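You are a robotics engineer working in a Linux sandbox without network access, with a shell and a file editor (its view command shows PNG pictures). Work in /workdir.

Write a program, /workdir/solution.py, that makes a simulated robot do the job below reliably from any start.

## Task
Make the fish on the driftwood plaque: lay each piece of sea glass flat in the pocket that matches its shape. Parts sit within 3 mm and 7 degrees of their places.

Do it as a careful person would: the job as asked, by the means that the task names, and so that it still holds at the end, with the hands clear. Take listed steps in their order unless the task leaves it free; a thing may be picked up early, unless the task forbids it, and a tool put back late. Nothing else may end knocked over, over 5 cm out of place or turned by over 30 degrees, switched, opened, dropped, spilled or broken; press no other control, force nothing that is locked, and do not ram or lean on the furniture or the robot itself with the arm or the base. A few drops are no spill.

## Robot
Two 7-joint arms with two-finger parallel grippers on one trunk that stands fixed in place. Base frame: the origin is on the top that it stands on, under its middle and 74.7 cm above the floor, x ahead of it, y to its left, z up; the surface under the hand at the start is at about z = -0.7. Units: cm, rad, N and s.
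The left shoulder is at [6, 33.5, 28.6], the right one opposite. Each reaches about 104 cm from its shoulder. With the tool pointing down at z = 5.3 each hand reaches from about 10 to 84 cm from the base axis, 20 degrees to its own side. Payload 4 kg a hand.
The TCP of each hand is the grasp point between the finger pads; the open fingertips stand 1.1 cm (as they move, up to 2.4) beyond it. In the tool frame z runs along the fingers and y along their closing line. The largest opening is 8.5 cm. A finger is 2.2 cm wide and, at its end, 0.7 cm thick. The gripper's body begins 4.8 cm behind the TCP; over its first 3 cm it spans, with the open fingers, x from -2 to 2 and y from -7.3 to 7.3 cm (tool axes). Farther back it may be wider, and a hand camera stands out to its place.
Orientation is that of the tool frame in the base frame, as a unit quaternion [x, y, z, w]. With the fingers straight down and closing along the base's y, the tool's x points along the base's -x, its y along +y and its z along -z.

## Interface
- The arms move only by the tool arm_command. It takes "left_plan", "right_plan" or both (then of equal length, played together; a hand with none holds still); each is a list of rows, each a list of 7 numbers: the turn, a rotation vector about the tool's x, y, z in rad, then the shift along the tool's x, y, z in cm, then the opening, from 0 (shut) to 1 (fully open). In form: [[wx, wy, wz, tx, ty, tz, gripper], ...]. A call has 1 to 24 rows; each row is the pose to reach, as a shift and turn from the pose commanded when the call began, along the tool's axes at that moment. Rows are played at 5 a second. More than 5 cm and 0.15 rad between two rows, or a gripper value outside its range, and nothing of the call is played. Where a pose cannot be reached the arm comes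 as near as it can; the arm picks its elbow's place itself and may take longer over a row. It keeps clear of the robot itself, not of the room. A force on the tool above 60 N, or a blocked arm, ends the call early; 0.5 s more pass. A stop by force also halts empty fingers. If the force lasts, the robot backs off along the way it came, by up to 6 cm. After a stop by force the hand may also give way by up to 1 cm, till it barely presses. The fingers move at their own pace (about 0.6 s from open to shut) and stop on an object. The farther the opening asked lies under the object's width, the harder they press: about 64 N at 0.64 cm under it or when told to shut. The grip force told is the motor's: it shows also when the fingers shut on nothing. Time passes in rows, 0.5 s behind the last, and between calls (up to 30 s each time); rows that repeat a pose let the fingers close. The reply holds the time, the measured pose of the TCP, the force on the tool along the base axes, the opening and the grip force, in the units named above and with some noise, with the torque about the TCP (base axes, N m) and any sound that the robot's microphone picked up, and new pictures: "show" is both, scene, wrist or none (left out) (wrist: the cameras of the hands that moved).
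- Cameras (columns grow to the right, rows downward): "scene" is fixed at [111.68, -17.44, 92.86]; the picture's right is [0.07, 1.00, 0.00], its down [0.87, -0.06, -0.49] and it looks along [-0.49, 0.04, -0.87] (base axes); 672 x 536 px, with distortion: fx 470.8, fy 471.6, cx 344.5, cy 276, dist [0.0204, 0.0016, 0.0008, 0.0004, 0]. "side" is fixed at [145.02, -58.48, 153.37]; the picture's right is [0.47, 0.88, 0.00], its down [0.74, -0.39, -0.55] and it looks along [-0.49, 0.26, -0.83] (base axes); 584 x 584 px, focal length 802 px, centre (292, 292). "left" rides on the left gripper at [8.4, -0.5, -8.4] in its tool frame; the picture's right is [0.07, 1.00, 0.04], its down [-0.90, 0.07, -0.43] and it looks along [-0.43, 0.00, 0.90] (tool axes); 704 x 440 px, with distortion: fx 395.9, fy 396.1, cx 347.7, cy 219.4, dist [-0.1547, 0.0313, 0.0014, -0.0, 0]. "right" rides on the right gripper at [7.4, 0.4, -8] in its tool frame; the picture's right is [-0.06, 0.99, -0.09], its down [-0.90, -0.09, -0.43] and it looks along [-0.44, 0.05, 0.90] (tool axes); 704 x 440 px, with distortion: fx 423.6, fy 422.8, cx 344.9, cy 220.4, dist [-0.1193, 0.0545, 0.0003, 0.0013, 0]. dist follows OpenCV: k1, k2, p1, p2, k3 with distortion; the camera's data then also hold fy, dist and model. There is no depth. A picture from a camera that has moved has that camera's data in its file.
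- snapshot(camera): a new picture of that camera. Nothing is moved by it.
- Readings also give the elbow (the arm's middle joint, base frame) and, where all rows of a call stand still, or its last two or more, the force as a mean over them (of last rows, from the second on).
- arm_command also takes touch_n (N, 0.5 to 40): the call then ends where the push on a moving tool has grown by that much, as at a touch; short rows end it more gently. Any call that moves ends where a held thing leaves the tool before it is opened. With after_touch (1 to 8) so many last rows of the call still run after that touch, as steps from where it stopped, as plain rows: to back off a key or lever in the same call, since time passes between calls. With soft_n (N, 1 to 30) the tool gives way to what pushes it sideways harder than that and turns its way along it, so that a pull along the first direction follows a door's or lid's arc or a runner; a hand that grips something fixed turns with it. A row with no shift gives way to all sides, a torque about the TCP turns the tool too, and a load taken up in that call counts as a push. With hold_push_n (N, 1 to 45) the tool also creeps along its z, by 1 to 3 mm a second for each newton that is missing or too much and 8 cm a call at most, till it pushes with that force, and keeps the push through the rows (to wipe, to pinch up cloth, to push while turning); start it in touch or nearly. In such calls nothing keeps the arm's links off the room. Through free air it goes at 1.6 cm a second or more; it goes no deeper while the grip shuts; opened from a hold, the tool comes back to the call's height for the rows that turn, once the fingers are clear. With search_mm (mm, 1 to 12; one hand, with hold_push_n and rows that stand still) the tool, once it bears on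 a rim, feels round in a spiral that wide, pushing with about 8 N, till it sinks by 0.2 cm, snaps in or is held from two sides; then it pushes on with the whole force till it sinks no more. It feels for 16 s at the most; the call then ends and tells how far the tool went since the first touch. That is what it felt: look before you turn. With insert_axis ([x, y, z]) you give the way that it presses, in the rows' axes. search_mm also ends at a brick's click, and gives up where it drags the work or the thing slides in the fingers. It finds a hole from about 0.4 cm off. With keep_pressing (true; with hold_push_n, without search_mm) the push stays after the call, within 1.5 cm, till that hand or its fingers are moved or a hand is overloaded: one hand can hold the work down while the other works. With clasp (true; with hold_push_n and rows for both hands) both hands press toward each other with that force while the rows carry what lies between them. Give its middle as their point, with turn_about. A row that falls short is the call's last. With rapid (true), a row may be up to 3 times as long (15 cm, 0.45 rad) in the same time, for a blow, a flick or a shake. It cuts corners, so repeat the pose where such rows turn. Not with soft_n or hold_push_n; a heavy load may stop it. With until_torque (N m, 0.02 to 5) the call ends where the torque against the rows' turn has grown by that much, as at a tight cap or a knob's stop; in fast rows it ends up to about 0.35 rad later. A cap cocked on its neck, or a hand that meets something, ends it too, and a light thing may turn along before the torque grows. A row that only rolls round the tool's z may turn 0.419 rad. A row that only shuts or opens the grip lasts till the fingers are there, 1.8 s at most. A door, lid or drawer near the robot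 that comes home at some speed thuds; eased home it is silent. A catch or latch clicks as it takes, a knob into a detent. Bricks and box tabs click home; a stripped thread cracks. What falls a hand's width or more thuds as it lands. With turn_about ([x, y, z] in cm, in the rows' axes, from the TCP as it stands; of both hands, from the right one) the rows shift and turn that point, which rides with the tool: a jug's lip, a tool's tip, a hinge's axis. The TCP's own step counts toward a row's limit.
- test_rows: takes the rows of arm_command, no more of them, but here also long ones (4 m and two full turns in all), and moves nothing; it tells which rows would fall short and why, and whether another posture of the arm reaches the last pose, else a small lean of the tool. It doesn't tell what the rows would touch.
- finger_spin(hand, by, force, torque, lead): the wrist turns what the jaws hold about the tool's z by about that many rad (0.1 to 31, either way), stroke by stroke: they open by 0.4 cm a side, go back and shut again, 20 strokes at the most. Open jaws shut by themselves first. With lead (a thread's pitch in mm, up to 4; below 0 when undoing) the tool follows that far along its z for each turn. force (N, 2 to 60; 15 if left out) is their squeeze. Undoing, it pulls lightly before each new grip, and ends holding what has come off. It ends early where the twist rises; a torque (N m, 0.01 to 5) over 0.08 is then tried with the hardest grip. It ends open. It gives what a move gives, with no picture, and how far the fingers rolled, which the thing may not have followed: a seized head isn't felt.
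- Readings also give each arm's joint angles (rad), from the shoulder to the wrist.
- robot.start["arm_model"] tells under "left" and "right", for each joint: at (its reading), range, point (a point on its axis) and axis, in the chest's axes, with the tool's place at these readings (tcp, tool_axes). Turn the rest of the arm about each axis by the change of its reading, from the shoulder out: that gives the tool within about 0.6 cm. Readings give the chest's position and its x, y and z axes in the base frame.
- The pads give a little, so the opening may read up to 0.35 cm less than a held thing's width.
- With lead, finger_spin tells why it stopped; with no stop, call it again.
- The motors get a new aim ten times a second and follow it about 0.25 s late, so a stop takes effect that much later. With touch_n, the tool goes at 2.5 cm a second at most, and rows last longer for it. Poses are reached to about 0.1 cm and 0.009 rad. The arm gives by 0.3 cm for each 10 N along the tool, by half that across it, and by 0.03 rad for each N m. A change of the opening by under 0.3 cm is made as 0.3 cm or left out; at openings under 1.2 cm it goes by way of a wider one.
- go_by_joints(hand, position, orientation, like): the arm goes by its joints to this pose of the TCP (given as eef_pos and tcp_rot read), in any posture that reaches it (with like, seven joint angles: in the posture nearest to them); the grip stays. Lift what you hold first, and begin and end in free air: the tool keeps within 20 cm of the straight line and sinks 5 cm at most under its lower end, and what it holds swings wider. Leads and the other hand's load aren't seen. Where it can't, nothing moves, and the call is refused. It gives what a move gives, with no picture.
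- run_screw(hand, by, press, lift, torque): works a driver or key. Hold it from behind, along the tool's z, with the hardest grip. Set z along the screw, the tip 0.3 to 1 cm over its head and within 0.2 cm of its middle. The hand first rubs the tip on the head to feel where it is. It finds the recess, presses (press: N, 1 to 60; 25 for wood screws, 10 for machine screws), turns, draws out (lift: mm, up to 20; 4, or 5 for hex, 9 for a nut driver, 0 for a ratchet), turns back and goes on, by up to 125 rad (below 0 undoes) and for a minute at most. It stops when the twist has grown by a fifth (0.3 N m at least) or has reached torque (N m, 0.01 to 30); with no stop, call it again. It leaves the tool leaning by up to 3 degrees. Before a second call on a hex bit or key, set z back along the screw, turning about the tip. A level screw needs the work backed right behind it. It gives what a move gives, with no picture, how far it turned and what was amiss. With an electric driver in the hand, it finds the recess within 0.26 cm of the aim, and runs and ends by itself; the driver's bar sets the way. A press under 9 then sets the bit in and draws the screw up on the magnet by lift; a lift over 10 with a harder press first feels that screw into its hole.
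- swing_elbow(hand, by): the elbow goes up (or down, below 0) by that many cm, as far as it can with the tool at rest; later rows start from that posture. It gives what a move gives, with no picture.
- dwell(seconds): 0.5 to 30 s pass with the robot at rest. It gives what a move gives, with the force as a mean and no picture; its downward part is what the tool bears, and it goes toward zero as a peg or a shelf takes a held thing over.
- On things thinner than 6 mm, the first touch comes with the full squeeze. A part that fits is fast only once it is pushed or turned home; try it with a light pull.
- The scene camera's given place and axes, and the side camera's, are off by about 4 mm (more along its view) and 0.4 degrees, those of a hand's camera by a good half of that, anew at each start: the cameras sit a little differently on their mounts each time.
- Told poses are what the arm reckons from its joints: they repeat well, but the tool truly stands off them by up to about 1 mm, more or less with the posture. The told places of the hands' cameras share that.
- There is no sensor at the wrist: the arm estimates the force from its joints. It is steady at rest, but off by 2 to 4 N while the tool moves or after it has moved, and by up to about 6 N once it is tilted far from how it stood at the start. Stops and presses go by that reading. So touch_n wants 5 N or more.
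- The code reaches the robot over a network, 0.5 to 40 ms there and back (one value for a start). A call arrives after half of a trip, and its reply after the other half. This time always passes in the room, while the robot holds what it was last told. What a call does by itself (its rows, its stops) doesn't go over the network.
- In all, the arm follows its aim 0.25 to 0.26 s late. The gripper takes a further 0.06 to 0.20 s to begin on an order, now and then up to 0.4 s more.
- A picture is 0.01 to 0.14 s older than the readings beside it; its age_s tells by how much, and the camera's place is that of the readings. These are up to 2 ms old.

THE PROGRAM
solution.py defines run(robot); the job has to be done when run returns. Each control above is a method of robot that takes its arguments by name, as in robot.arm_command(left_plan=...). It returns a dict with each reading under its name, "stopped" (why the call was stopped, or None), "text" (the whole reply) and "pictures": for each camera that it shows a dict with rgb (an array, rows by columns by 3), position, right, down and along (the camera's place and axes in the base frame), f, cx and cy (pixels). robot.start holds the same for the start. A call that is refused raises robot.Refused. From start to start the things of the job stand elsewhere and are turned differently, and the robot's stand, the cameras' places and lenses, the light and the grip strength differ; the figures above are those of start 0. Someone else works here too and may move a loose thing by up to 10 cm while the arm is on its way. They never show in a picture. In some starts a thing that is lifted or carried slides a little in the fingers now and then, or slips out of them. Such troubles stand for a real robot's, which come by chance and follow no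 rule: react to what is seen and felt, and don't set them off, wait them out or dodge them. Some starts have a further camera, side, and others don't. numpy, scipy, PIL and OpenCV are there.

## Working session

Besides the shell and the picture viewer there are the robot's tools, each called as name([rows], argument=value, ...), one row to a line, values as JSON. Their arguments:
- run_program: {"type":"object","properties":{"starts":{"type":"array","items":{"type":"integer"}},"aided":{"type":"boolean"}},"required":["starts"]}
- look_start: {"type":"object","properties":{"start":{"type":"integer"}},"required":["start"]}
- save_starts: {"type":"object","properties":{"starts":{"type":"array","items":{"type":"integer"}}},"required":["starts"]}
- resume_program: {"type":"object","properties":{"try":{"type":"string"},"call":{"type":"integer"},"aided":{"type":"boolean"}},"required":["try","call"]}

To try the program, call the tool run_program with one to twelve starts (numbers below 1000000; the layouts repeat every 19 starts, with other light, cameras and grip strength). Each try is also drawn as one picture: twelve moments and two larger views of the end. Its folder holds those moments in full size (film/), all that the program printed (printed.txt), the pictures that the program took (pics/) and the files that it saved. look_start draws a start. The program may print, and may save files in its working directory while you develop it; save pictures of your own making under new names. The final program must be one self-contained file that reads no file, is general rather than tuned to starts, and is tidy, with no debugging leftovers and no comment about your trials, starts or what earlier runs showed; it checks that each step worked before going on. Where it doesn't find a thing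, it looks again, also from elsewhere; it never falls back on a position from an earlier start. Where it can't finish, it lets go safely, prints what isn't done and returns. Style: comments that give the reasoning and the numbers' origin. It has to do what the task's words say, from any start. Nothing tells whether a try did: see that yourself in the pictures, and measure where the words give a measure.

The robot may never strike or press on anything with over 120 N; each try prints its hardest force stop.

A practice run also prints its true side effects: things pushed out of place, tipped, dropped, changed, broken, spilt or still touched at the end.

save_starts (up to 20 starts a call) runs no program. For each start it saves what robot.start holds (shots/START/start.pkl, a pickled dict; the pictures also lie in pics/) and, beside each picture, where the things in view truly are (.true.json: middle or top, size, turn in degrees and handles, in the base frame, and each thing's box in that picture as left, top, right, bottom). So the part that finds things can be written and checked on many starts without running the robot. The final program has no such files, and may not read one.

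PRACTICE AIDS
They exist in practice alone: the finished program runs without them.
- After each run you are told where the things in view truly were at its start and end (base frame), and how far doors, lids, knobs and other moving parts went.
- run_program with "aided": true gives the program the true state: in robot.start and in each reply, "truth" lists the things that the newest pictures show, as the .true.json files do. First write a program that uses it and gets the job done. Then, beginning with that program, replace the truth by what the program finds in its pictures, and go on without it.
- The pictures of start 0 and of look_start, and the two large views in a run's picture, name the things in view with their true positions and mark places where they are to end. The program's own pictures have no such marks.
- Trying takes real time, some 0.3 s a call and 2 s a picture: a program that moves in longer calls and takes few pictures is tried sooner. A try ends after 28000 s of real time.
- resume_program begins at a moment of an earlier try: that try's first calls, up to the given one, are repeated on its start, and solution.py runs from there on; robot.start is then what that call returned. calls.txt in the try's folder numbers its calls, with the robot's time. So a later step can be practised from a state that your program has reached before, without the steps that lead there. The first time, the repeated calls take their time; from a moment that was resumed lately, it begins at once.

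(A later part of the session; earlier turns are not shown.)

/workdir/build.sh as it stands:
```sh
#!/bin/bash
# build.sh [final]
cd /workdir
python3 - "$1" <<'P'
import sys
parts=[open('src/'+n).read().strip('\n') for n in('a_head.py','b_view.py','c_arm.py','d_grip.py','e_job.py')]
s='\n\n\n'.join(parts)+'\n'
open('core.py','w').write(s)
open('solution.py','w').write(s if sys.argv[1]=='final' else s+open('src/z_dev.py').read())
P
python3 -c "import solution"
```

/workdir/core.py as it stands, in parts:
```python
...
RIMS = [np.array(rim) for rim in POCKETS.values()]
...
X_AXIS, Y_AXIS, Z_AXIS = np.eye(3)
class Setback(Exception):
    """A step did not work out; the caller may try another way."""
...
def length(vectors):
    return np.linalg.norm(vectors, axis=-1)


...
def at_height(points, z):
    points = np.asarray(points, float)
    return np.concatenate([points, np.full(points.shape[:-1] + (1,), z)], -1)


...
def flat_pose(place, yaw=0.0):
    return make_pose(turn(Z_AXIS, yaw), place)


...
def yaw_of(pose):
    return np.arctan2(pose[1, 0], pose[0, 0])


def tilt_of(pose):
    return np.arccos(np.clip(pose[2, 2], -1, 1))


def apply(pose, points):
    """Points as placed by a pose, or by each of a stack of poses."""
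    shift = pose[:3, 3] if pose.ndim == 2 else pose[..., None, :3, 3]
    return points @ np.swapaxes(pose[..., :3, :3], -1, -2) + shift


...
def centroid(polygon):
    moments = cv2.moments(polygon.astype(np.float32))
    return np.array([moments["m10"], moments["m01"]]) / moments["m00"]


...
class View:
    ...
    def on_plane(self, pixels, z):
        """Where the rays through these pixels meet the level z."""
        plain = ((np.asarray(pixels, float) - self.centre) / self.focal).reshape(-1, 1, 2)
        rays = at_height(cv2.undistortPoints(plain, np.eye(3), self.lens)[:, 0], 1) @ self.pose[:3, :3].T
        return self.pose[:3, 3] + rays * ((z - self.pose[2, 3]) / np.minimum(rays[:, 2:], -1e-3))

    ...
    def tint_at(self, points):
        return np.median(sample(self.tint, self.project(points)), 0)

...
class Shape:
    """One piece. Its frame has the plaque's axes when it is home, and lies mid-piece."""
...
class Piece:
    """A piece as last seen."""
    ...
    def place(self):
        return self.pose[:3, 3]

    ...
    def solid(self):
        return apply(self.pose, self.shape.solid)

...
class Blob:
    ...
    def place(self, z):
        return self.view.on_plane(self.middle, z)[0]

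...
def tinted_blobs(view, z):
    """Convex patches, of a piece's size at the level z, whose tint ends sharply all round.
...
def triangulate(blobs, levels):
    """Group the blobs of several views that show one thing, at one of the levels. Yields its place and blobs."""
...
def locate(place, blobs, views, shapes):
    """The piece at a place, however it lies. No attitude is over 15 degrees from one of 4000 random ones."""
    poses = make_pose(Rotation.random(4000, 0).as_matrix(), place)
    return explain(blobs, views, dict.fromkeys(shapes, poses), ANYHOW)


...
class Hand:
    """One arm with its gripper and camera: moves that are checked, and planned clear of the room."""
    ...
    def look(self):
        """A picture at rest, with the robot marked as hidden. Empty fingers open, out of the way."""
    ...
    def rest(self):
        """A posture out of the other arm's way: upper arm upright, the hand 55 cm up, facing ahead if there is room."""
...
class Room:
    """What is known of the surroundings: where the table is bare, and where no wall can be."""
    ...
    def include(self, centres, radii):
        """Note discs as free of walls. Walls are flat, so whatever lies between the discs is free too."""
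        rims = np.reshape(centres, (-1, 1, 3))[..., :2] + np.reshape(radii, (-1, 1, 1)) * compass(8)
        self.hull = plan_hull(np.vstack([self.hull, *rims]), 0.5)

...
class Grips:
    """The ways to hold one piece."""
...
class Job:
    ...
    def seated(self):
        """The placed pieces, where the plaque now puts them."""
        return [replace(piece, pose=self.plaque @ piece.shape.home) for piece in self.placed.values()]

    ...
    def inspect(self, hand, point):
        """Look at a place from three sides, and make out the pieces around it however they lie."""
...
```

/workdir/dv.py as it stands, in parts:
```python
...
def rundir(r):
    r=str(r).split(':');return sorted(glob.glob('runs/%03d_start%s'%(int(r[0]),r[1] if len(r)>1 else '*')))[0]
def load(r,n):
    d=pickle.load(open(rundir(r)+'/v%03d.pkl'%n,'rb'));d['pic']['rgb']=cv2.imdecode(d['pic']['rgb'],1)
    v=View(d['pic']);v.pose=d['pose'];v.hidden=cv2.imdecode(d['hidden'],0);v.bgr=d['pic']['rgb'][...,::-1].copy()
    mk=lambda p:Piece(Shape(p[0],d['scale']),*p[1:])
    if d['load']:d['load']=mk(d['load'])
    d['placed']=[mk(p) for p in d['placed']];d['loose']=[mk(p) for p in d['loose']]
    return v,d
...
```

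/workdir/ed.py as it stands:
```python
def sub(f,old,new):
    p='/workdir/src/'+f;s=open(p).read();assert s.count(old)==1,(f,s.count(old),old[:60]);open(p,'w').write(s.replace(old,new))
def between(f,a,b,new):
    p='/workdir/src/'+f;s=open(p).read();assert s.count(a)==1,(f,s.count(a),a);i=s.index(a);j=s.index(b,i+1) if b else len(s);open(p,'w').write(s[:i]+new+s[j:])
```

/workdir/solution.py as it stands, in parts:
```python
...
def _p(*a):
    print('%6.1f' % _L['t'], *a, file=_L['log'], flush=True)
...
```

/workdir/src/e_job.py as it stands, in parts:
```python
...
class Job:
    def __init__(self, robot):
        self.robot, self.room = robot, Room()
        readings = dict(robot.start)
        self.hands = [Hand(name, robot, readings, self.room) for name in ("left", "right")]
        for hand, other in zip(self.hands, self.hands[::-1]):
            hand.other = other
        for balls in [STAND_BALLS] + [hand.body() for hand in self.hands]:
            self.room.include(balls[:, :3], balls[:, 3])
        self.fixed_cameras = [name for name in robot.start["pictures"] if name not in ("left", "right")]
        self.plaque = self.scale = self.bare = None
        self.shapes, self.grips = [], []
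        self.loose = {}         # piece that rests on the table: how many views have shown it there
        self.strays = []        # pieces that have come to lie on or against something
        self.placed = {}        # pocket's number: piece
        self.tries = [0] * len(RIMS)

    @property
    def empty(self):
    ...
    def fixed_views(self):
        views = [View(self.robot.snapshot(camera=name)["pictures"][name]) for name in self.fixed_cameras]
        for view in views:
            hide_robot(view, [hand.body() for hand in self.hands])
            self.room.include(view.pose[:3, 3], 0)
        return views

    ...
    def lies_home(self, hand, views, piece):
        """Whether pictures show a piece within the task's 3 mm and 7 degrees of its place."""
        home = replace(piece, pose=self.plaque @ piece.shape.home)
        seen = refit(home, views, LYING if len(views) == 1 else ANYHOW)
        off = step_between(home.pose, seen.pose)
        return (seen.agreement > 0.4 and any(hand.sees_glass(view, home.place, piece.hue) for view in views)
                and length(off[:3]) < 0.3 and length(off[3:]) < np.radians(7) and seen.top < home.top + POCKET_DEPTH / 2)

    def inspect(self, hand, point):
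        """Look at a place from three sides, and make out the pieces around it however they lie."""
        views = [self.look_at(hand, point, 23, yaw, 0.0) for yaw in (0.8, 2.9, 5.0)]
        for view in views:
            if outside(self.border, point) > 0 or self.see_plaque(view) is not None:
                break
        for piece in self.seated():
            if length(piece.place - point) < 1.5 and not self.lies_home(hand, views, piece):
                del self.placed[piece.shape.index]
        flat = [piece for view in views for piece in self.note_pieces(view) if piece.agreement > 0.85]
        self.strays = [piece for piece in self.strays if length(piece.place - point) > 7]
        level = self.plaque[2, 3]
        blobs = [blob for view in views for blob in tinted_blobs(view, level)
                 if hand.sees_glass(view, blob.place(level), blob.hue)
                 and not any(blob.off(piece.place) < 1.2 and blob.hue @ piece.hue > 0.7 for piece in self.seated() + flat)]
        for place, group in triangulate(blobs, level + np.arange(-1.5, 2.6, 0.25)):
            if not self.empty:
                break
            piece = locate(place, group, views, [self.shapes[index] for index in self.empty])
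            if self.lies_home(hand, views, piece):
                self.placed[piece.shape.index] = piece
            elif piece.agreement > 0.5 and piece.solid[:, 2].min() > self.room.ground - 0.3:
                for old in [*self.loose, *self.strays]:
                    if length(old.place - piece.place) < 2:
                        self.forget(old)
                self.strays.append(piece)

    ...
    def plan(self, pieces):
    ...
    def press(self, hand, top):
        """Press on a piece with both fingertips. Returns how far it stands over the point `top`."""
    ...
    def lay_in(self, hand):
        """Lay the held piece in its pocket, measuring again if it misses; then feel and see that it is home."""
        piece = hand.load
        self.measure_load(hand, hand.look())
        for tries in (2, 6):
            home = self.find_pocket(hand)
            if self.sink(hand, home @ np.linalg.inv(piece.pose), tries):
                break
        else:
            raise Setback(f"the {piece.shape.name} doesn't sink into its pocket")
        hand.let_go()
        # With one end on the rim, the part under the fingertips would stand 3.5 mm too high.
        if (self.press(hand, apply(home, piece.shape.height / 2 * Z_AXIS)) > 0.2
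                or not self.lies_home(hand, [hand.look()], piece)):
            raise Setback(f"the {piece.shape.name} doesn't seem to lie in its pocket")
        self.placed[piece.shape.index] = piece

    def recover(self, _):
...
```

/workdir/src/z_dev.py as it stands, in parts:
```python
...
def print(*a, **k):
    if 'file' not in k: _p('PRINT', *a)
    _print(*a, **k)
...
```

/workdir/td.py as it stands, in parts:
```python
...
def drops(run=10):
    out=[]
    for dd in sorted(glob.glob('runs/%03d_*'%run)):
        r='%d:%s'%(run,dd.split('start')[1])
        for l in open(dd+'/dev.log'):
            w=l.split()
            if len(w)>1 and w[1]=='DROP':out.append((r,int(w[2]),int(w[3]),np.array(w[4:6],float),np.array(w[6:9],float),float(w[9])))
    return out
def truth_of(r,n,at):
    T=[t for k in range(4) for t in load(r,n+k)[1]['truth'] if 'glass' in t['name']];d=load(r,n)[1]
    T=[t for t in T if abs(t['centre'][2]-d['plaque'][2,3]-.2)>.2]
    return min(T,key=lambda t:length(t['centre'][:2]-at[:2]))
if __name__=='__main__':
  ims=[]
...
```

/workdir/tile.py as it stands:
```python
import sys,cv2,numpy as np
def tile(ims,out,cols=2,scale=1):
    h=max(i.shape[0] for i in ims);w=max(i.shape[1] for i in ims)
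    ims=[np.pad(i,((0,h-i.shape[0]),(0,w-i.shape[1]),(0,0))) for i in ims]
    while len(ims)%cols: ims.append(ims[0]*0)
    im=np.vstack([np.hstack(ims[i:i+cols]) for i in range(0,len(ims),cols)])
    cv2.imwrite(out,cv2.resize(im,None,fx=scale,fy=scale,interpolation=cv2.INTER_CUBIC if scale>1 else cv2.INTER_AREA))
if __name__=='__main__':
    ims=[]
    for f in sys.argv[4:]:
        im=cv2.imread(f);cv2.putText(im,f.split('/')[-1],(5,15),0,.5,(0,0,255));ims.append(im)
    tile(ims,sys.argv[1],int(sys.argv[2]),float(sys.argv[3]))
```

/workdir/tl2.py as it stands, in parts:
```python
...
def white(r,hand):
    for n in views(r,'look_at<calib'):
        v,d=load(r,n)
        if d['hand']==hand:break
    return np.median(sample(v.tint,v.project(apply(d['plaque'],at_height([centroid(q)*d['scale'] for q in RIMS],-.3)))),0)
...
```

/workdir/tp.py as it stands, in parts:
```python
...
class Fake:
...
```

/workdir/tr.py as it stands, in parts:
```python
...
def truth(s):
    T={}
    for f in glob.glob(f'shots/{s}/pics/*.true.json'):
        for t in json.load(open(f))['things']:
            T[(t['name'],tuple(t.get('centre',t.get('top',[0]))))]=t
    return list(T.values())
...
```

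```bash
cd /workdir && cat td.py && cat > ti.py <<'P'
# replay inspect() offline on logged view triples
from dv import *
import core,sys,time
def log(r): return [l.split() for l in open(rundir(r)+'/dev.log')]
def white(r,hand):
    for w in log(r):
        if len(w)>3 and w[1]=='VIEW' and w[3].startswith('look_at<calib'):
            v,d=load(r,int(w[2]))
            if d['hand']==hand:last=v,d
    v,d=last;P=load(r,20)[1]
    return v.tint_at(apply(P['plaque'],at_height([centroid(q)*P['scale'] for q in RIMS[1:5]],-.5)))
def triples(runs):
    for r in runs:
        ns=[int(w[2]) for w in log(r) if len(w)>3 and w[1]=='VIEW' and w[3].startswith('look_at<inspect')]
        for k in range(0,len(ns)-2,3):yield r,ns[k:k+3]
class H:
    sees_glass=Hand.sees_glass
def replay(r,ns):
    V,D=zip(*[load(r,n) for n in ns]);d=D[0]
    j=Job.__new__(Job);j.room=Room();j.room.ground=d['ground'];j.plaque=d['plaque'];j.scale=d['scale'];j.shapes=[Shape(i,j.scale) for i in range(10)]
    j.placed={p.shape.index:replace(p,shape=j.shapes[p.shape.index]) for p in d['placed']};j.loose={replace(p,shape=j.shapes[p.shape.index]):2 for p in d['loose']};j.strays=[];j.bare=np.ones(j.room.grid.shape[:2],bool)
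    it=iter(V);j.look_at=lambda *a,**k:next(it);j.see_plaque=lambda v:j.plaque
    h=H();h.white=white(r,d['hand'])
    # the point where the optical axes meet
    pt=np.mean([v.on_plane(v.centre,j.plaque[2,3])[0] for v in V],0)
    before=set(j.placed);j.inspect(h,pt)
    tr={tuple(t['centre']):t for x in D for t in x['truth'] if 'glass' in t['name']}
    want=[t for c,t in tr.items() if c[2]>j.room.ground+1.0*j.scale and all(length(p.place-c)>.35 for p in j.seated())]
    return j,want,V,pt
RUNS=['12:12','12:13','12:14','12:20','11:15','11:18']
if __name__=='__main__':
    _loc=core.locate;out=[]
    def loc(*a):p=_loc(*a);out.append(p);return p
    core.locate=loc
    for r,ns in triples(sys.argv[1:] or RUNS):
        out.clear();t=time.time();j,want,V,pt=replay(r,ns)
        print(r,ns[0],'want',[(t['centre'],t['yaw'],t['tilt']) for t in want],'%.1fs'%(time.time()-t))
        for p in out:print('      ','STRAY' if p in j.strays else '-    ','#%d'%p.shape.index,p.place.round(1),'y%.0f t%.0f a%.2f'%(np.degrees(yaw_of(p.pose)),np.degrees(tilt_of(p.pose)),p.agreement),'err %.2f'%min([length(p.place-t['centre']) for t in want]+[9]))
P
python3 ti.py
```

```text
from th import *
def drops(run=10):
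    out=[]
    for dd in sorted(glob.glob('runs/%03d_*'%run)):
        r='%d:%s'%(run,dd.split('start')[1])
        for l in open(dd+'/dev.log'):
            w=l.split()
            if len(w)>1 and w[1]=='DROP':out.append((r,int(w[2]),int(w[3]),np.array(w[4:6],float),np.array(w[6:9],float),float(w[9])))
    return out
def truth_of(r,n,at):
    T=[t for k in range(4) for t in load(r,n+k)[1]['truth'] if 'glass' in t['name']];d=load(r,n)[1]
    T=[t for t in T if abs(t['centre'][2]-d['plaque'][2,3]-.2)>.2]
    return min(T,key=lambda t:length(t['centre'][:2]-at[:2]))
if __name__=='__main__':
  ims=[]
  for r,i,n,hue,at,yaw in drops():
    t=truth_of(r,n,at);v,d=load(r,n+1);h=t['centre'][2]-d['plaque'][2,3]
    print(r,i,n,t['centre'][:2]-at[:2],'h %.1f'%h,t['tilt'],round(t['yaw']-np.degrees(yaw)),end=' | ')
    if h>0:
        P=np.array([t['centre']]);a=crop(v,P,[],.95,(85,85));tt=v.tint@np.float32(hue)
        v.bgr=np.dstack([np.uint8(np.clip(tt*400+100,0,255))]*3);ims.append(np.hstack([a,crop(v,P,[],.95,(85,85))]))
  tile(ims,'v/a.png',4)
12:12 20 want [([29.6, -5.6, 2.6], -76.0, 0), ([29.6, -18.4, 2.1], -83.0, 0)] 3.6s
       STRAY #3 [29.5 -5.6  2.6] y-76 t8 a0.78 err 0.10
12:12 39 want [([31.9, 3.0, 2.6], -73.0, 0)] 2.7s
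       STRAY #9 [31.9  3.1  2.5] y-73 t2 a0.85 err 0.13
12:12 54 want [([30.3, 4.5, 2.6], -74.0, 0), ([30.6, -5.7, 2.1], -83.0, 0), ([29.6, -18.4, 2.1], -83.0, 0)] 2.5s
       STRAY #0 [30.3  4.2  2.5] y-74 t2 a0.89 err 0.30
       -     #4 [34.8  3.3  1.9] y142 t94 a0.48 err 4.72
12:12 58 want [([31.0, -8.9, 2.1], -83.0, 0), ([34.6, -17.9, 2.1], -83.0, 0)] 1.8s
       -     #7 [34.8  3.   2. ] y-52 t102 a0.49 err 9.00
12:12 72 want [([29.7, 1.8, 2.1], -83.0, 0), ([32.4, -11.0, 3.5], -105.0, 0), ([25.3, -6.4, 2.1], -84.0, 0)] 1.8s
       -     #7 [ 32.2 -11.3   3.8] y-111 t38 a0.48 err 0.45
       -     #1 [34.8  3.2  2.2] y-16 t132 a0.40 err 5.24
12:12 86 want [([30.6, -5.7, 2.1], -83.0, 0), ([32.4, -11.0, 3.5], -105.0, 0), ([25.3, -6.4, 2.1], -84.0, 0)] 1.1s
       -     #7 [ 32.4 -11.3   3.3] y-105 t6 a0.44 err 0.33
       -     #7 [35.   2.9  2.5] y16 t40 a0.38 err 9.00
12:12 89 want [([30.2, -2.4, 2.1], -83.0, 0), ([34.6, -17.9, 2.1], -83.0, 0), ([32.4, -11.0, 3.5], -105.0, 0)] 1.0s
       -     #7 [ 32.2 -11.3   4.7] y98 t99 a0.35 err 1.27
12:12 92 want [([30.2, -2.4, 2.1], -83.0, 0), ([32.4, -11.0, 3.5], -105.0, 0)] 0.7s
12:12 95 want [([30.6, -5.7, 2.1], -83.0, 0), ([32.4, -11.0, 3.5], -105.0, 0)] 1.0s
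       STRAY #7 [ 32.2 -11.2   3.5] y-105 t1 a0.73 err 0.25
12:13 20 want [([35.2, 8.4, 2.4], -128.0, 13)] 3.1s
       STRAY #3 [35.3  8.5  2.6] y-129 t14 a0.74 err 0.21
12:13 24 want [([35.2, 8.2, 2.6], -124.0, 0)] 3.2s
       STRAY #3 [35.2  8.2  2.7] y-123 t2 a0.74 err 0.11
12:13 43 want [([34.4, 11.9, 3.1], -109.0, 14), ([30.4, -0.8, 2.1], -103.0, 0)] 2.4s
       STRAY #0 [34.3 11.6  3.1] y-109 t15 a0.73 err 0.32
12:13 58 want [([35.9, 11.1, 2.1], -103.0, 0), ([41.4, 1.3, 2.6], -112.0, 0), ([30.5, 12.2, 2.1], -105.0, 0)] 2.0s
       STRAY #7 [41.3  1.2  2.8] y-112 t1 a0.73 err 0.23
12:13 73 want [([37.8, 18.7, 2.1], -104.0, 0), ([36.8, 14.4, 2.1], -103.0, 0), ([35.9, 11.1, 2.1], -103.0, 0)] 1.0s
12:14 22 want [([37.1, 0.9, 2.0], -103.0, 0), ([32.1, -4.8, 2.5], -39.0, 0)] 5.2s
       STRAY #4 [51.7 -6.4  0.8] y-133 t19 a0.52 err 9.00
       STRAY #4 [31.9 -4.7  2.4] y-39 t1 a0.83 err 0.25
12:14 43 want [([36.9, 5.5, 2.4], 16.0, 172), ([37.1, 0.9, 2.0], -103.0, 0)] 2.4s
       STRAY #0 [37.2  5.7  2.4] y16 t173 a0.79 err 0.36
12:14 58 want [([38.3, 5.6, 2.0], -104.0, 0), ([37.1, 0.9, 2.0], -103.0, 0), ([35.7, -6.7, 2.5], -123.0, 11)] 1.8s
       STRAY #3 [35.6 -6.6  2.6] y-121 t5 a0.65 err 0.16
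12:14 80 want [([38.3, 5.5, 2.0], -104.0, 0), ([37.1, 0.9, 2.0], -103.0, 0), ([44.4, 1.6, 2.5], -92.0, 0)] 1.3s
       STRAY #9 [44.4  1.5  2.4] y-92 t5 a0.65 err 0.08
12:14 95 want [([38.3, 5.5, 2.0], -104.0, 0), ([30.6, -1.2, 2.0], -104.0, 0)] 0.8s
12:20 20 want [] 1.3s
12:20 38 want [([30.2, 2.5, 2.3], -62.0, 0)] 2.3s
       STRAY #5 [29.9  2.4  2.3] y-62 t2 a0.85 err 0.28
12:20 42 want [([29.9, 2.4, 2.3], -66.0, 0)] 3.3s
       STRAY #5 [29.7  2.4  2.3] y-67 t2 a0.90 err 0.22
       -     #4 [15.1  2.6  0.9] y91 t47 a0.40 err 9.00
12:20 57 want [([37.5, 14.3, 2.2], -67.0, 16)] 2.1s
       STRAY #7 [37.4 14.1  2.3] y-65 t18 a0.64 err 0.22
12:20 77 want [([32.2, 17.5, 1.8], -80.0, 0), ([32.6, 14.3, 1.8], -79.0, 0), ([35.9, -0.5, 2.8], -100.0, 17)] 1.4s
       STRAY #4 [35.9 -0.2  2.9] y-100 t18 a0.83 err 0.34
11:15 37 want [] 3.1s
       -     #5 [31.1 -3.1  1.3] y-76 t6 a0.86 err 9.00
       -     #9 [14.4  0.4  0.4] y-149 t19 a0.39 err 9.00
11:18 31 want [([36.4, -2.9, 1.1], -82.0, 0)] 2.6s
       -     #9 [ 43.9 -41.3  -0.5] y-46 t97 a0.43 err 9.00
```

```bash
cd /workdir && cat > ti2.py <<'P'
from ti import *
import td,tl2
cases=[]
def grab(*a):cases.append((cur,)+a);return Piece(a[3][0],flat_pose([99,99,0]),np.array([1.,0]),0,0)
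_loc=core.locate;core.locate=grab
for r,ns in triples(RUNS):
    D=[load(r,n)[1] for n in ns]
    cur=(r,ns[0],[t for x in D for t in x['truth'] if 'glass' in t['name'] and t['centre'][2]>D[0]['plaque'][2,3]+.3]);replay(r,ns)
for r,i,n,hue,at,yaw in td.drops():
    V=[load(r,n+k)[0] for k in(1,2,3)];d=load(r,n+1)[1];top=d['plaque'][2,3];t=td.truth_of(r,n,at)
    if t['centre'][2]<top-1:continue
    S=[Shape(k,d['scale']) for k in range(10) if k not in[p.shape.index for p in d['placed']]]
    for pl,g in triangulate([b for v in V for b in tinted_blobs(v,top)],top+np.arange(-1.5,2.6,.25)):
        if length(pl-t['centre'])<1.5:cases.append(((r,n,[t]),pl,g,V,S));break
pickle.dump(cases,open('/tmp/cases.pkl','wb'));print(len(cases))
P
python3 ti2.py; cat > ti3.py <<'P'
from ti import *
cases=pickle.load(open('/tmp/cases.pkl','rb'))
_fg=core.fit_glass;K=[0]
def fg(views,solid,hue,*a):
    vs=[]
    for v in views:
        w=copy(v);w.tint=v.tint-K[0]*v.light[...,None]*np.float32(hue);vs.append(w)
    return _fg(vs,solid,hue,*a)
core.fit_glass=fg
for (r,n,T),pl,g,V,S in cases[int(sys.argv[1])::2]:
    t=min(T,key=lambda t:length(pl-t['centre']),default=None);ok=t and length(pl-t['centre'])<2
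    s='%s %d %s'%(r,n,'y%d t%d'%(t['yaw'],t['tilt']) if ok else 'FALSE');s=s.ljust(24)
    for k in (0,.15,.4):
        K[0]=k;p=locate(pl,g,V,S);s+=' | #%d y%4.0f t%3.0f a%.2f e%.2f'%(p.shape.index,np.degrees(yaw_of(p.pose)),np.degrees(tilt_of(p.pose)),p.agreement,length(p.place-t['centre']) if ok else 0)
    print(s,flush=True)
P
export OMP_NUM_THREADS=1; (python3 ti3.py 0 > /tmp/a0 & python3 ti3.py 1 > /tmp/a1; wait); sort /tmp/a0 /tmp/a1
```

```text
47
10:11 18 y-76 t0         | #2 y -76 t  3 a0.86 e0.25 | #2 y -76 t  4 a0.88 e0.25 | #2 y -76 t  4 a0.80 e0.25
10:11 31 y-57 t0         | #0 y -57 t  2 a0.93 e0.44 | #0 y -57 t  2 a0.92 e0.46 | #0 y -57 t  2 a0.81 e0.48
10:11 40 y-79 t0         | #1 y -78 t  0 a0.88 e0.46 | #1 y -78 t  2 a0.86 e0.44 | #1 y -78 t  3 a0.82 e0.42
10:11 50 y-87 t0         | #6 y -86 t  1 a0.98 e0.13 | #6 y -86 t  1 a0.98 e0.13 | #6 y -86 t  1 a0.97 e0.12
10:11 58 y-150 t0        | #9 y-150 t  4 a0.73 e0.21 | #9 y-148 t 12 a0.71 e0.11 | #9 y-147 t 19 a0.65 e0.14
10:12 21 y-56 t0         | #5 y -56 t  0 a0.84 e0.17 | #5 y -56 t  3 a0.89 e0.17 | #5 y -56 t  5 a0.90 e0.17
10:12 34 y-101 t20       | #2 y-100 t 21 a0.86 e0.39 | #2 y-100 t 22 a0.91 e0.39 | #2 y-101 t 19 a0.92 e0.38
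10:12 43 y-30 t0         | #4 y -30 t  3 a0.94 e0.29 | #4 y -30 t  4 a0.82 e0.31 | #4 y -29 t  4 a0.80 e0.24
10:12 55 y-109 t31       | #1 y-110 t 33 a0.86 e0.26 | #1 y-110 t 33 a0.91 e0.25 | #1 y-110 t 33 a0.89 e0.24
10:12 63 y117 t180       | #6 y 117 t177 a0.91 e0.20 | #6 y 117 t178 a0.91 e0.18 | #6 y 117 t179 a0.87 e0.16
10:13 18 y-136 t0        | #3 y-135 t  6 a0.87 e0.14 | #3 y-136 t  4 a0.83 e0.14 | #3 y-135 t  4 a0.80 e0.15
10:13 35 y-85 t0         | #4 y -86 t  3 a0.69 e0.18 | #4 y -86 t  2 a0.81 e0.19 | #4 y -85 t  1 a0.76 e0.20
10:13 44 y-73 t0         | #7 y -73 t  1 a0.78 e0.35 | #7 y -73 t  1 a0.78 e0.35 | #7 y -73 t  1 a0.77 e0.35
10:13 49 y-119 t180      | #8 y-120 t176 a0.81 e0.19 | #8 y-120 t175 a0.77 e0.22 | #8 y-119 t174 a0.76 e0.25
10:14 23 y-11 t0         | #6 y -11 t  1 a0.98 e0.18 | #6 y -11 t  1 a0.92 e0.17 | #6 y -11 t  1 a0.88 e0.15
10:14 36 y-54 t11        | #7 y -57 t 13 a0.59 e0.28 | #7 y -56 t 12 a0.70 e0.32 | #7 y -57 t 13 a0.67 e0.31
10:14 45 y-151 t0        | #3 y-151 t  4 a0.64 e0.12 | #3 y-151 t  2 a0.71 e0.12 | #3 y-151 t  3 a0.69 e0.12
10:14 50 y-108 t0        | #5 y-108 t  0 a0.90 e0.16 | #5 y-109 t 10 a0.75 e0.19 | #5 y-109 t 10 a0.71 e0.19
10:14 64 y-129 t0        | #8 y-128 t  3 a0.82 e0.42 | #8 y-128 t  4 a0.72 e0.42 | #8 y-128 t  2 a0.69 e0.42
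11:15 37 FALSE           | #5 y -76 t  6 a0.86 e0.00 | #5 y -77 t  4 a0.82 e0.00 | #5 y -77 t  1 a0.72 e0.00
11:15 37 FALSE           | #9 y-149 t 19 a0.39 e0.00 | #9 y-151 t 19 a0.41 e0.00 | #9 y-151 t 18 a0.41 e0.00
11:18 31 FALSE           | #9 y -46 t 97 a0.43 e0.00 | #9 y -45 t 99 a0.45 e0.00 | #9 y 133 t 98 a0.43 e0.00
12:12 20 y-76 t0         | #3 y -76 t  8 a0.78 e0.10 | #3 y -76 t  9 a0.79 e0.10 | #3 y -76 t 10 a0.70 e0.08
12:12 39 y-73 t0         | #9 y -73 t  2 a0.85 e0.13 | #9 y -73 t  4 a0.81 e0.09 | #9 y -74 t  7 a0.78 e0.08
12:12 54 FALSE           | #4 y 142 t 94 a0.48 e0.00 | #4 y -46 t 86 a0.41 e0.00 | #4 y -46 t 88 a0.40 e0.00
12:12 54 y-74 t0         | #0 y -74 t  2 a0.89 e0.30 | #0 y -74 t  1 a0.90 e0.30 | #0 y -74 t  2 a0.85 e0.30
12:12 58 FALSE           | #7 y -52 t102 a0.49 e0.00 | #4 y 123 t109 a0.37 e0.00 | #4 y 100 t118 a0.41 e0.00
12:12 72 FALSE           | #1 y -16 t132 a0.40 e0.00 | #7 y  68 t 47 a0.38 e0.00 | #7 y -99 t138 a0.31 e0.00
12:12 72 y-105 t0        | #7 y-111 t 38 a0.48 e0.45 | #7 y-110 t 39 a0.51 e0.39 | #7 y-107 t 36 a0.54 e0.41
12:12 86 FALSE           | #7 y  16 t 40 a0.38 e0.00 | #7 y  15 t 43 a0.32 e0.00 | #7 y 171 t 44 a0.31 e0.00
12:12 86 y-105 t0        | #7 y-105 t  6 a0.44 e0.33 | #7 y-104 t  3 a0.41 e0.25 | #7 y-106 t  4 a0.44 e0.27
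12:12 89 y-105 t0        | #7 y  98 t 99 a0.35 e1.27 | #7 y-102 t 16 a0.47 e0.46 | #7 y-103 t 14 a0.45 e0.50
12:12 95 y-105 t0        | #7 y-105 t  1 a0.73 e0.25 | #7 y-105 t  1 a0.80 e0.26 | #7 y-105 t  1 a0.77 e0.25
12:13 20 y-128 t13       | #3 y-129 t 14 a0.74 e0.21 | #3 y-129 t 15 a0.79 e0.20 | #3 y-129 t 15 a0.83 e0.20
12:13 24 y-124 t0        | #3 y-123 t  2 a0.74 e0.11 | #3 y-123 t  2 a0.76 e0.10 | #3 y-124 t  3 a0.76 e0.10
12:13 43 y-109 t14       | #0 y-109 t 15 a0.73 e0.32 | #0 y-109 t 15 a0.80 e0.33 | #0 y-109 t 15 a0.87 e0.32
12:13 58 y-112 t0        | #7 y-112 t  1 a0.73 e0.23 | #7 y-112 t  0 a0.82 e0.22 | #7 y-112 t  0 a0.83 e0.21
12:14 22 FALSE           | #4 y-133 t 19 a0.52 e0.00 | #4 y-133 t 19 a0.52 e0.00 | #4 y-132 t 19 a0.50 e0.00
12:14 22 y-39 t0         | #4 y -39 t  1 a0.83 e0.25 | #4 y -39 t  0 a0.73 e0.23 | #4 y -39 t  1 a0.71 e0.22
12:14 43 y16 t172        | #0 y  16 t173 a0.79 e0.36 | #0 y  15 t173 a0.82 e0.36 | #0 y  15 t172 a0.88 e0.36
12:14 58 y-123 t11       | #3 y-121 t  5 a0.65 e0.16 | #3 y-123 t  6 a0.71 e0.14 | #3 y-121 t 10 a0.66 e0.18
12:14 80 y-92 t0         | #9 y -92 t  5 a0.65 e0.08 | #9 y -93 t  3 a0.69 e0.09 | #9 y -93 t  3 a0.69 e0.11
12:20 38 y-62 t0         | #5 y -62 t  2 a0.85 e0.28 | #5 y -62 t  3 a0.87 e0.27 | #5 y -62 t  3 a0.85 e0.27
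12:20 42 FALSE           | #4 y  91 t 47 a0.40 e0.00 | #4 y  97 t 53 a0.42 e0.00 | #4 y  97 t 53 a0.43 e0.00
12:20 42 y-66 t0         | #5 y -67 t  2 a0.90 e0.22 | #5 y -67 t  2 a0.89 e0.21 | #5 y -67 t  2 a0.87 e0.21
12:20 57 y-67 t16        | #7 y -65 t 18 a0.64 e0.22 | #7 y -65 t 17 a0.68 e0.21 | #7 y -66 t 18 a0.72 e0.21
12:20 77 y-100 t17       | #4 y-100 t 18 a0.83 e0.34 | #4 y-100 t 17 a0.91 e0.33 | #4 y-100 t 17 a0.87 e0.33
```

```bash
cd /workdir && cat tp.py | head -60; python3 - <<'P'
import pickle
for n in range(20):
    s=pickle.load(open(f'/workdir/shots/{n}/start.pkl','rb'));print(n,list(s['pictures']),end=' | ')
P
ls shots/0 shots/0/pics
```

```text
import pickle,tr,time
from dv import *
class Fake:
    Refused=KeyError
    def __init__(s,n): s.start=pickle.load(open(f'shots/{n}/start.pkl','rb'))
    def snapshot(s,camera): return s.start
if __name__=='__main__':
  for s in range(19):
    j=Job(Fake(s));pq=[t for t in tr.truth(s) if 'plaque' in t['name']][0];j.scale=pq['size'][0]/32
    j.plaque=flat_pose(np.array(pq['centre'])+[0,0,1],np.radians(pq['yaw']));j.fixed_views();j.room.include(at_height(j.border,0),10)
    out=[];t=time.time()
    for h in j.hands:
        def trav(goal,h=h):
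            if travel_time(h.joints,goal)<.02:return
            n=len(h.route(goal));h.readings[h.name+'_joint angles']=goal;h.parked=False;h.n=n
        h.travel=trav;h.look=lambda:None
    for h in j.hands:
        a=j.plaque[:2,3]-h.chain.shoulder[:2];a=np.arctan2(a[1],a[0])
        for yaw,pitch,dist in((.2,CAMERA_DOWN,34),(1.6,0,22),(2.9,.3,24)):
            j.look_at(h,j.plaque[:3,3],dist,a+yaw,pitch);p=h.chain.forward(h.joints[None])[0][0]
            out.append('%.1f/%.2f c%.0f n%d'%(wrap(yaw_of(p)+np.pi-a-1.5)+1.5,np.arcsin(p[2,0]),h.risk(h.joints[None],h.other.joints)[0],h.n))
        h.park();out.append('|')
    print(s,j.plaque[:2,3],*out,'%.1f'%(time.time()-t))
0 ['scene', 'right', 'left', 'side'] | 1 ['scene', 'right', 'left', 'side'] | 2 ['scene', 'right', 'left', 'side'] | 3 ['scene', 'right', 'left', 'side'] | 4 ['scene', 'right', 'left', 'side'] | 5 ['scene', 'right', 'left', 'side'] | 6 ['scene', 'right', 'left', 'side'] | 7 ['scene', 'right', 'left', 'side'] | 8 ['scene', 'right', 'left', 'side'] | 9 ['scene', 'right', 'left', 'side'] | 10 ['scene', 'right', 'left', 'side'] | 11 ['scene', 'right', 'left', 'side'] | 12 ['scene', 'right', 'left', 'side'] | 13 ['scene', 'right', 'left', 'side'] | 14 ['scene', 'right', 'left', 'side'] | 15 ['scene', 'right', 'left', 'side'] | 16 ['scene', 'right', 'left', 'side'] | 17 ['scene', 'right', 'left', 'side'] | 18 ['scene', 'right', 'left', 'side'] | 19 ['scene', 'right', 'left', 'side'] | shots/0:
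pics
start.pkl

shots/0/pics:
000_left.json
000_left.png
000_left.true.json
000_right.json
000_right.png
000_right.true.json
000_scene.json
000_scene.png
000_scene.true.json
000_side.json
000_side.png
000_side.true.json
```

```bash
cd /workdir && python3 - <<'P'
from ed import *
sub('e_job.py','''            if not self.empty:
                break
            piece = locate(place, group, views, [self.shapes[index] for index in self.empty])
            if self.lies_home(hand, views, piece):
                self.placed[piece.shape.index] = piece
            elif piece.agreement > 0.5 and piece.solid[:, 2].min() > self.room.ground - 0.3:
''','''            if not self.empty or any(length(piece.place - place) < 1 for piece in self.seated()):
                continue
            piece = locate(place, group, views, [self.shapes[index] for index in self.empty])
            if self.lies_home(hand, views, piece):
                self.placed[piece.shape.index] = piece
            elif piece.agreement > 0.55 and piece.solid[:, 2].min() > self.room.ground - 0.3:
''')
sub('e_job.py','''        self.tries = [0] * len(RIMS)
''','''        self.tries = [0] * len(RIMS)
        self.rises = [0.0]      # by how much the placed pieces felt higher than the cameras put them
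''')
sub('e_job.py','''        # With one end on the rim, the part under the fingertips would stand 3.5 mm too high.
        if (self.press(hand, apply(home, piece.shape.height / 2 * Z_AXIS)) > 0.2
                or not self.lies_home(hand, [hand.look()], piece)):
            raise Setback(f"the {piece.shape.name} doesn't seem to lie in its pocket")
        self.placed[piece.shape.index] = piece
''','''        rise = self.press(hand, apply(home, piece.shape.height / 2 * Z_AXIS))
        # With one end on the rim, the part under the fingertips would stand 3.5 mm too high.
        if rise > np.median(self.rises) + 0.2 or not self.lies_home(hand, [hand.look()], piece):
            raise Setback(f"the {piece.shape.name} doesn't seem to lie in its pocket")
        self.placed[piece.shape.index] = piece
        self.rises.append(rise)
''')
P
./build.sh; cat > tm.py <<'P'
from tp import *
j=Job(Fake(0));j.scale=1.;j.plaque=flat_pose([32,0,1.3],-np.pi/2);j.shapes=[Shape(i,1.) for i in range(10)];j.grips=[Grips(s) for s in j.shapes]
j.fixed_views();j.room.include(at_height(j.border,0),10)
for h in j.hands:h.readings[h.name+'_joint angles']=h.rest();h.parked=True
P=np.array([t['centre'] for s in range(19) for t in tr.truth(s) if 'glass' in t['name']]);print(P.min(0),P.max(0))
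rng=np.random.default_rng(0);im=np.full((900,1500,3),255,np.uint8);px=lambda x,y:(int(750+y*10),int(150+x*10))
for x in range(-12,72,4):
    for y in range(-68,69,4):
        if y%8==(0 if x%8 else 4):continue
        i=rng.integers(10);p=Piece(j.shapes[i],flat_pose([x,y,0],rng.uniform(0,7)),np.array([1,0]),1,20);j.loose={p:3}
        hull=j.room.hull;j.room.include([p.place],8)
        try:c=j.plan([p]).cost
        except Setback:c=np.inf
        j.room.hull=hull
        cv2.putText(im,'%d'%c if np.isfinite(c) else 'X',tuple(np.array(px(x,y))+[-10,5]),0,.5,(0,140,0) if c<45 else (200,100,0) if c<150 else (0,0,255),1 if c<150 else 2)
for x,y,z in P:cv2.circle(im,px(x,y),3,(0,0,0),-1)
cv2.imwrite('v/a.png',im)
P
time python3 tm.py
```

```text
[-10.7 -57.9  -0.3] [99.6 56.1  0.7]
real	0m39.330s
user	0m39.397s
sys	0m0.104s
```

View /workdir/v/a.png

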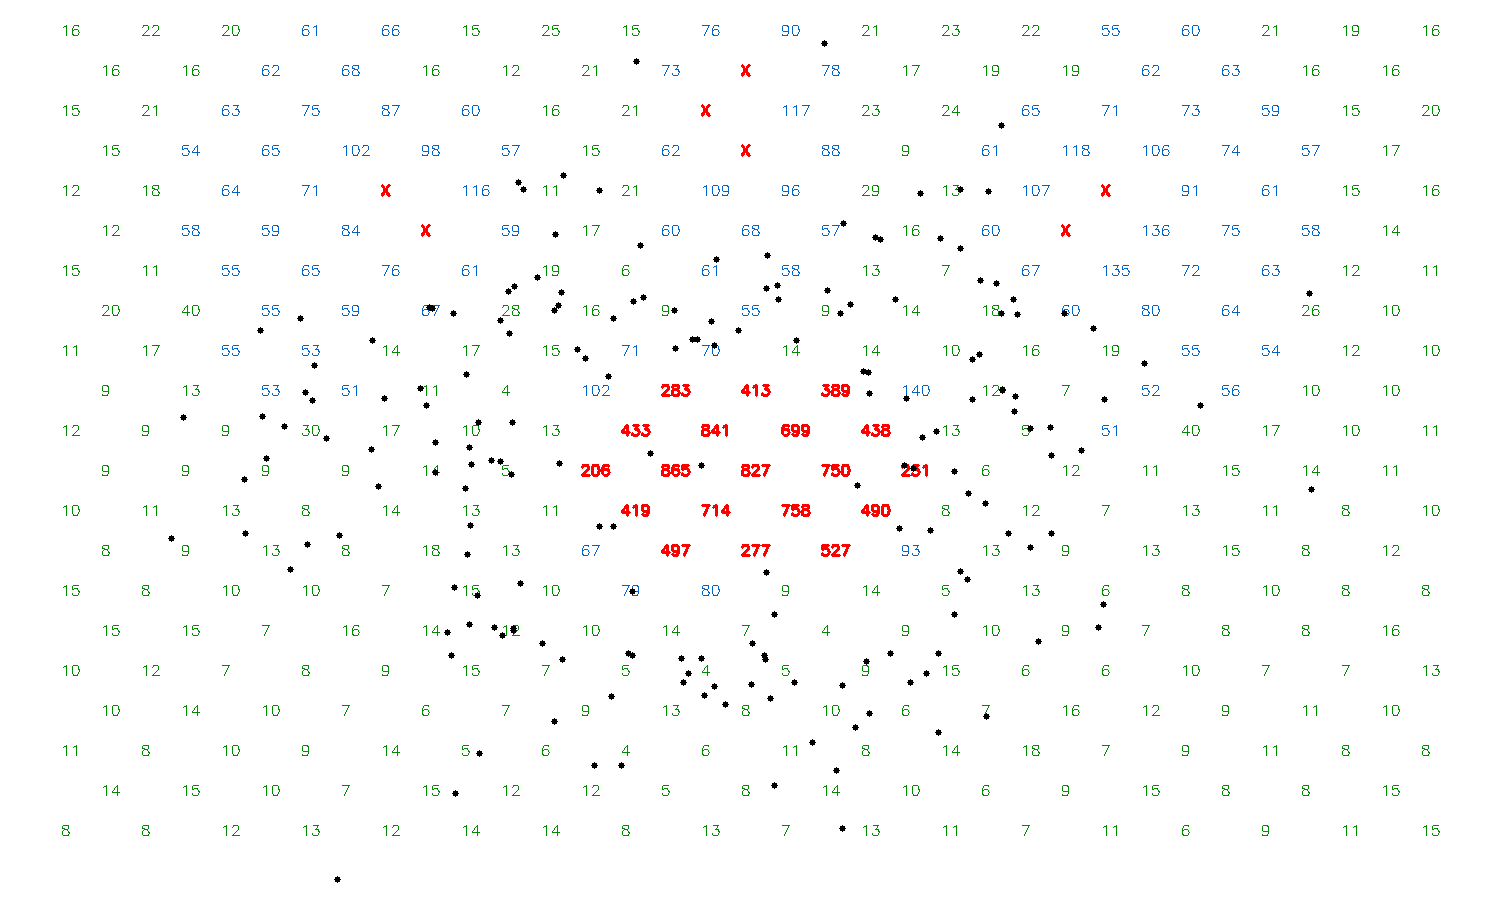

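```bash
cd /workdir && cat > inj2.py <<'P'

# ---- dev only: no side camera; the plaque is believed to be elsewhere
_ji = Job.__init__
def _init2(self, robot): _ji(self, robot); self.fixed_cameras = ['scene']
Job.__init__ = _init2
_fp = Job.find_pocket; _cf = Job.check_fish; _rng = None; _cnt = [0]
def _shift(self):
    global _rng
    if _rng is None: _rng = np.random.default_rng(int(abs(self.plaque[0, 3]) * 1000))
    a = _rng.uniform(0, 7); d = _rng.uniform(4, 10); y = _rng.uniform(-.4, .4)
    self.plaque = self.plaque @ flat_pose([d * np.cos(a), d * np.sin(a), 0], y); _p('PRINT SHIFT %.1f %.2f' % (d, y))
def _find_pocket(self, hand):
    if len(self.placed) >= (1, 5, 9, 99, 99)[_cnt[0]]:
        _cnt[0] += 1; _shift(self)
    return _fp(self, hand)
def _check_fish(self):
    if _cnt[0] < 4: _cnt[0] = 4; _shift(self)
    return _cf(self)
Job.find_pocket = _find_pocket; Job.check_fish = _check_fish
P
./build.sh; cat inj2.py >> solution.py; python3 -c "import solution"
```

```text
(no output)
```

run_program(starts=[21,22,23,34], aided=true)

```text
start 21: the program ran to its end; ended at 640 s after 315 calls; force stops 0; side effects: none; picture: runs/013_start21/film.png
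truly, at the start (base frame, cm): sea glass piece middle [43.7, -29.6, 0.0], turned -97.0 degrees; sea glass piece middle [50.5, -11.8, 0.0], turned -21.0 degrees; sea glass piece middle [14.9, 2.8, 0.0], turned 179.0 degrees; sea glass piece middle [24.8, -36.6, 0.0], turned 146.0 degrees; sea glass piece middle [57.7, 10.5, 0.0], turned -77.0 degrees; sea glass piece middle [14.2, -18.9, 0.0], turned 56.0 degrees; sea glass piece middle [30.0, 33.1, 0.0], turned 124.0 degrees; sea glass piece middle [24.9, 22.2, 0.0], turned 17.0 degrees; sea glass piece middle [13.3, 24.6, 0.0], turned -150.0 degrees; sea glass piece middle [46.4, 2.4, 0.0], turned -79.0 degrees; driftwood plaque middle [32.2, -4.1, 0.3], turned -88.0 degrees; pottery shard middle [38.5, 31.1, -0.4], turned -13.0 degrees; plant saucer middle [63.7, 34.5, 0.6], turned -137.0 degrees
truly, at the end (base frame, cm): sea glass piece middle [31.8, 7.6, 1.6], turned -88.0 degrees; sea glass piece middle [32.0, 2.9, 1.6], turned -88.0 degrees; sea glass piece middle [32.1, -0.7, 1.6], turned -88.0 degrees; sea glass piece middle [32.3, -4.4, 1.6], turned -87.0 degrees; sea glass piece middle [32.6, -8.9, 1.6], turned -88.0 degrees; sea glass piece middle [35.5, -14.6, 1.6], turned -88.0 degrees; sea glass piece middle [29.8, -14.6, 1.6], turned -88.0 degrees; sea glass piece middle [38.2, -2.4, 1.6], turned -88.0 degrees; sea glass piece middle [26.1, -1.1, 1.6], turned -88.0 degrees; sea glass piece middle [37.7, 8.5, 1.6], turned -87.0 degrees
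the fingers didn't close on the tail root as planned
the front slice has shifted in the fingers
the rear slice has shifted in the fingers
the head has shifted in the fingers
The fish is complete.
sim 640 s, real 458 s, cpu 37 s

start 22: the program ran to its end; ended at 580 s after 294 calls; force stops 0; side effects: none; picture: runs/013_start22/film.png
truly, at the start (base frame, cm): sea glass piece middle [53.4, 0.1, 0.4], turned -114.0 degrees; sea glass piece middle [38.3, -50.5, 0.5], turned -97.0 degrees; sea glass piece middle [62.0, 8.6, 0.5], turned 60.0 degrees; sea glass piece middle [27.6, -46.6, 0.5], turned 100.0 degrees; sea glass piece middle [16.0, -7.6, 0.5], turned -59.0 degrees; sea glass piece middle [25.5, -32.4, 0.5], turned -112.0 degrees; sea glass piece middle [34.3, 21.8, 0.5], turned -109.0 degrees; sea glass piece middle [8.8, 19.0, 0.5], turned -179.0 degrees; sea glass piece middle [48.0, -23.7, 0.5], turned 55.0 degrees; sea glass piece middle [15.4, 10.0, 0.5], turned 155.0 degrees; pottery shard middle [45.0, -38.2, 0.0], turned -117.0 degrees; pottery shard middle [47.6, 21.8, 0.0], turned -17.0 degrees; driftwood plaque middle [36.6, -4.9, 0.8], turned -99.0 degrees; mug middle [66.5, -56.5, 4.6], turned -87.0 degrees
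truly, at the end (base frame, cm): sea glass piece middle [38.7, 6.9, 2.1], turned -100.0 degrees; sea glass piece middle [37.8, 2.1, 2.1], turned -99.0 degrees; sea glass piece middle [37.2, -1.5, 2.1], turned -99.0 degrees; sea glass piece middle [36.6, -5.1, 2.1], turned -99.0 degrees; sea glass piece middle [36.0, -9.8, 2.1], turned -99.0 degrees; sea glass piece middle [37.7, -15.9, 2.1], turned -99.0 degrees; sea glass piece middle [32.2, -14.9, 2.1], turned -99.0 degrees; sea glass piece middle [42.9, -4.4, 2.1], turned -99.0 degrees; sea glass piece middle [31.2, -0.7, 2.1], turned -100.0 degrees; sea glass piece middle [44.7, 6.6, 2.1], turned -99.0 degrees
the middle slice has shifted in the fingers
a piece has left its pocket
the head slipped out of the fingers
The fish is complete.
sim 580 s, real 434 s, cpu 30 s

start 23: the program ran to its end; ended at 610 s after 280 calls; force stops 0; side effects: none; picture: runs/013_start23/film.png
truly, at the start (base frame, cm): sea glass piece middle [28.8, -42.4, 0.5], turned 42.0 degrees; sea glass piece middle [44.1, -11.8, 0.5], turned -159.0 degrees; sea glass piece middle [33.5, 10.7, 0.5], turned -28.0 degrees; sea glass piece middle [43.3, -23.0, 0.5], turned 10.0 degrees; sea glass piece middle [21.5, -43.6, 0.5], turned -108.0 degrees; sea glass piece middle [26.7, -56.7, 0.5], turned -84.0 degrees; sea glass piece middle [27.7, 30.0, 0.5], turned -175.0 degrees; sea glass piece middle [24.3, 11.9, 0.5], turned -28.0 degrees; sea glass piece middle [4.1, 23.8, 0.5], turned -102.0 degrees; sea glass piece middle [13.6, -23.6, 0.5], turned 23.0 degrees; pottery shard middle [39.9, 17.2, 0.1], turned -61.0 degrees; driftwood plaque middle [29.5, -12.7, 0.8], turned -92.0 degrees; pottery shard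 middle [37.3, -42.0, 0.1], turned -70.0 degrees; plant saucer middle [63.2, 32.8, 1.2], turned -100.0 degrees
truly, at the end (base frame, cm): sea glass piece middle [30.0, -2.0, 1.9], turned -92.0 degrees; sea glass piece middle [29.9, -6.4, 1.9], turned -93.0 degrees; sea glass piece middle [29.7, -9.6, 1.9], turned -92.0 degrees; sea glass piece middle [29.5, -12.9, 1.9], turned -92.0 degrees; sea glass piece middle [29.4, -17.0, 1.9], turned -93.0 degrees; sea glass piece middle [31.7, -22.4, 1.9], turned -92.0 degrees; sea glass piece middle [26.7, -22.0, 1.9], turned -92.0 degrees; sea glass piece middle [34.9, -11.6, 1.9], turned -92.0 degrees; sea glass piece middle [24.3, -9.7, 1.9], turned -93.0 degrees; sea glass piece middle [35.3, -1.8, 1.9], turned -93.0 degrees
the belly fin is not where it was seen
The fish is complete.
sim 610 s, real 434 s, cpu 31 s

start 34: the program ran to its end; ended at 611 s after 304 calls; force stops 0; side effects: none; picture: runs/013_start34/film.png
truly, at the start (base frame, cm): sea glass piece middle [47.7, 34.8, -0.2], turned 48.0 degrees; sea glass piece middle [22.6, -14.2, -0.2], turned -67.0 degrees; sea glass piece middle [13.8, 1.6, -0.2], turned 4.0 degrees; sea glass piece middle [51.1, 11.6, -0.2], turned -78.0 degrees; sea glass piece middle [24.6, 26.5, -0.2], turned 112.0 degrees; sea glass piece middle [42.2, 1.6, -0.2], turned 164.0 degrees; sea glass piece middle [14.7, -10.7, -0.2], turned -89.0 degrees; sea glass piece middle [31.4, -27.9, -0.2], turned 76.0 degrees; sea glass piece middle [3.9, -22.7, -0.2], turned 176.0 degrees; sea glass piece middle [-2.5, 25.1, -0.2], turned -31.0 degrees; driftwood plaque middle [26.4, 5.9, 0.1], turned -77.0 degrees; pottery shard middle [50.3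, -25.0, -0.5], turned -117.0 degrees; plant saucer middle [44.2, 56.5, 0.5], turned -84.0 degrees; pottery shard middle [22.6, 43.2, -0.5], turned 122.0 degrees
truly, at the end (base frame, cm): sea glass piece middle [24.0, 16.7, 1.3], turned -77.0 degrees; sea glass piece middle [24.9, 12.3, 1.3], turned -76.0 degrees; sea glass piece middle [25.7, 9.1, 1.3], turned -77.0 degrees; sea glass piece middle [26.5, 5.7, 1.3], turned -76.0 degrees; sea glass piece middle [27.6, 1.7, 1.3], turned -77.0 degrees; sea glass piece middle [31.4, -3.1, 1.3], turned -77.0 degrees; sea glass piece middle [26.2, -4.1, 1.3], turned -76.0 degrees; sea glass piece middle [31.6, 8.6, 1.3], turned -77.0 degrees; sea glass piece middle [20.3, 7.6, 1.3], turned -77.0 degrees; sea glass piece middle [29.1, 18.5, 1.3], turned -78.0 degrees
the left hand can't get there
the upper tail fin has shifted in the fingers
the left hand can't get there
The fish is complete.
sim 610 s, real 445 s, cpu 42 s
```

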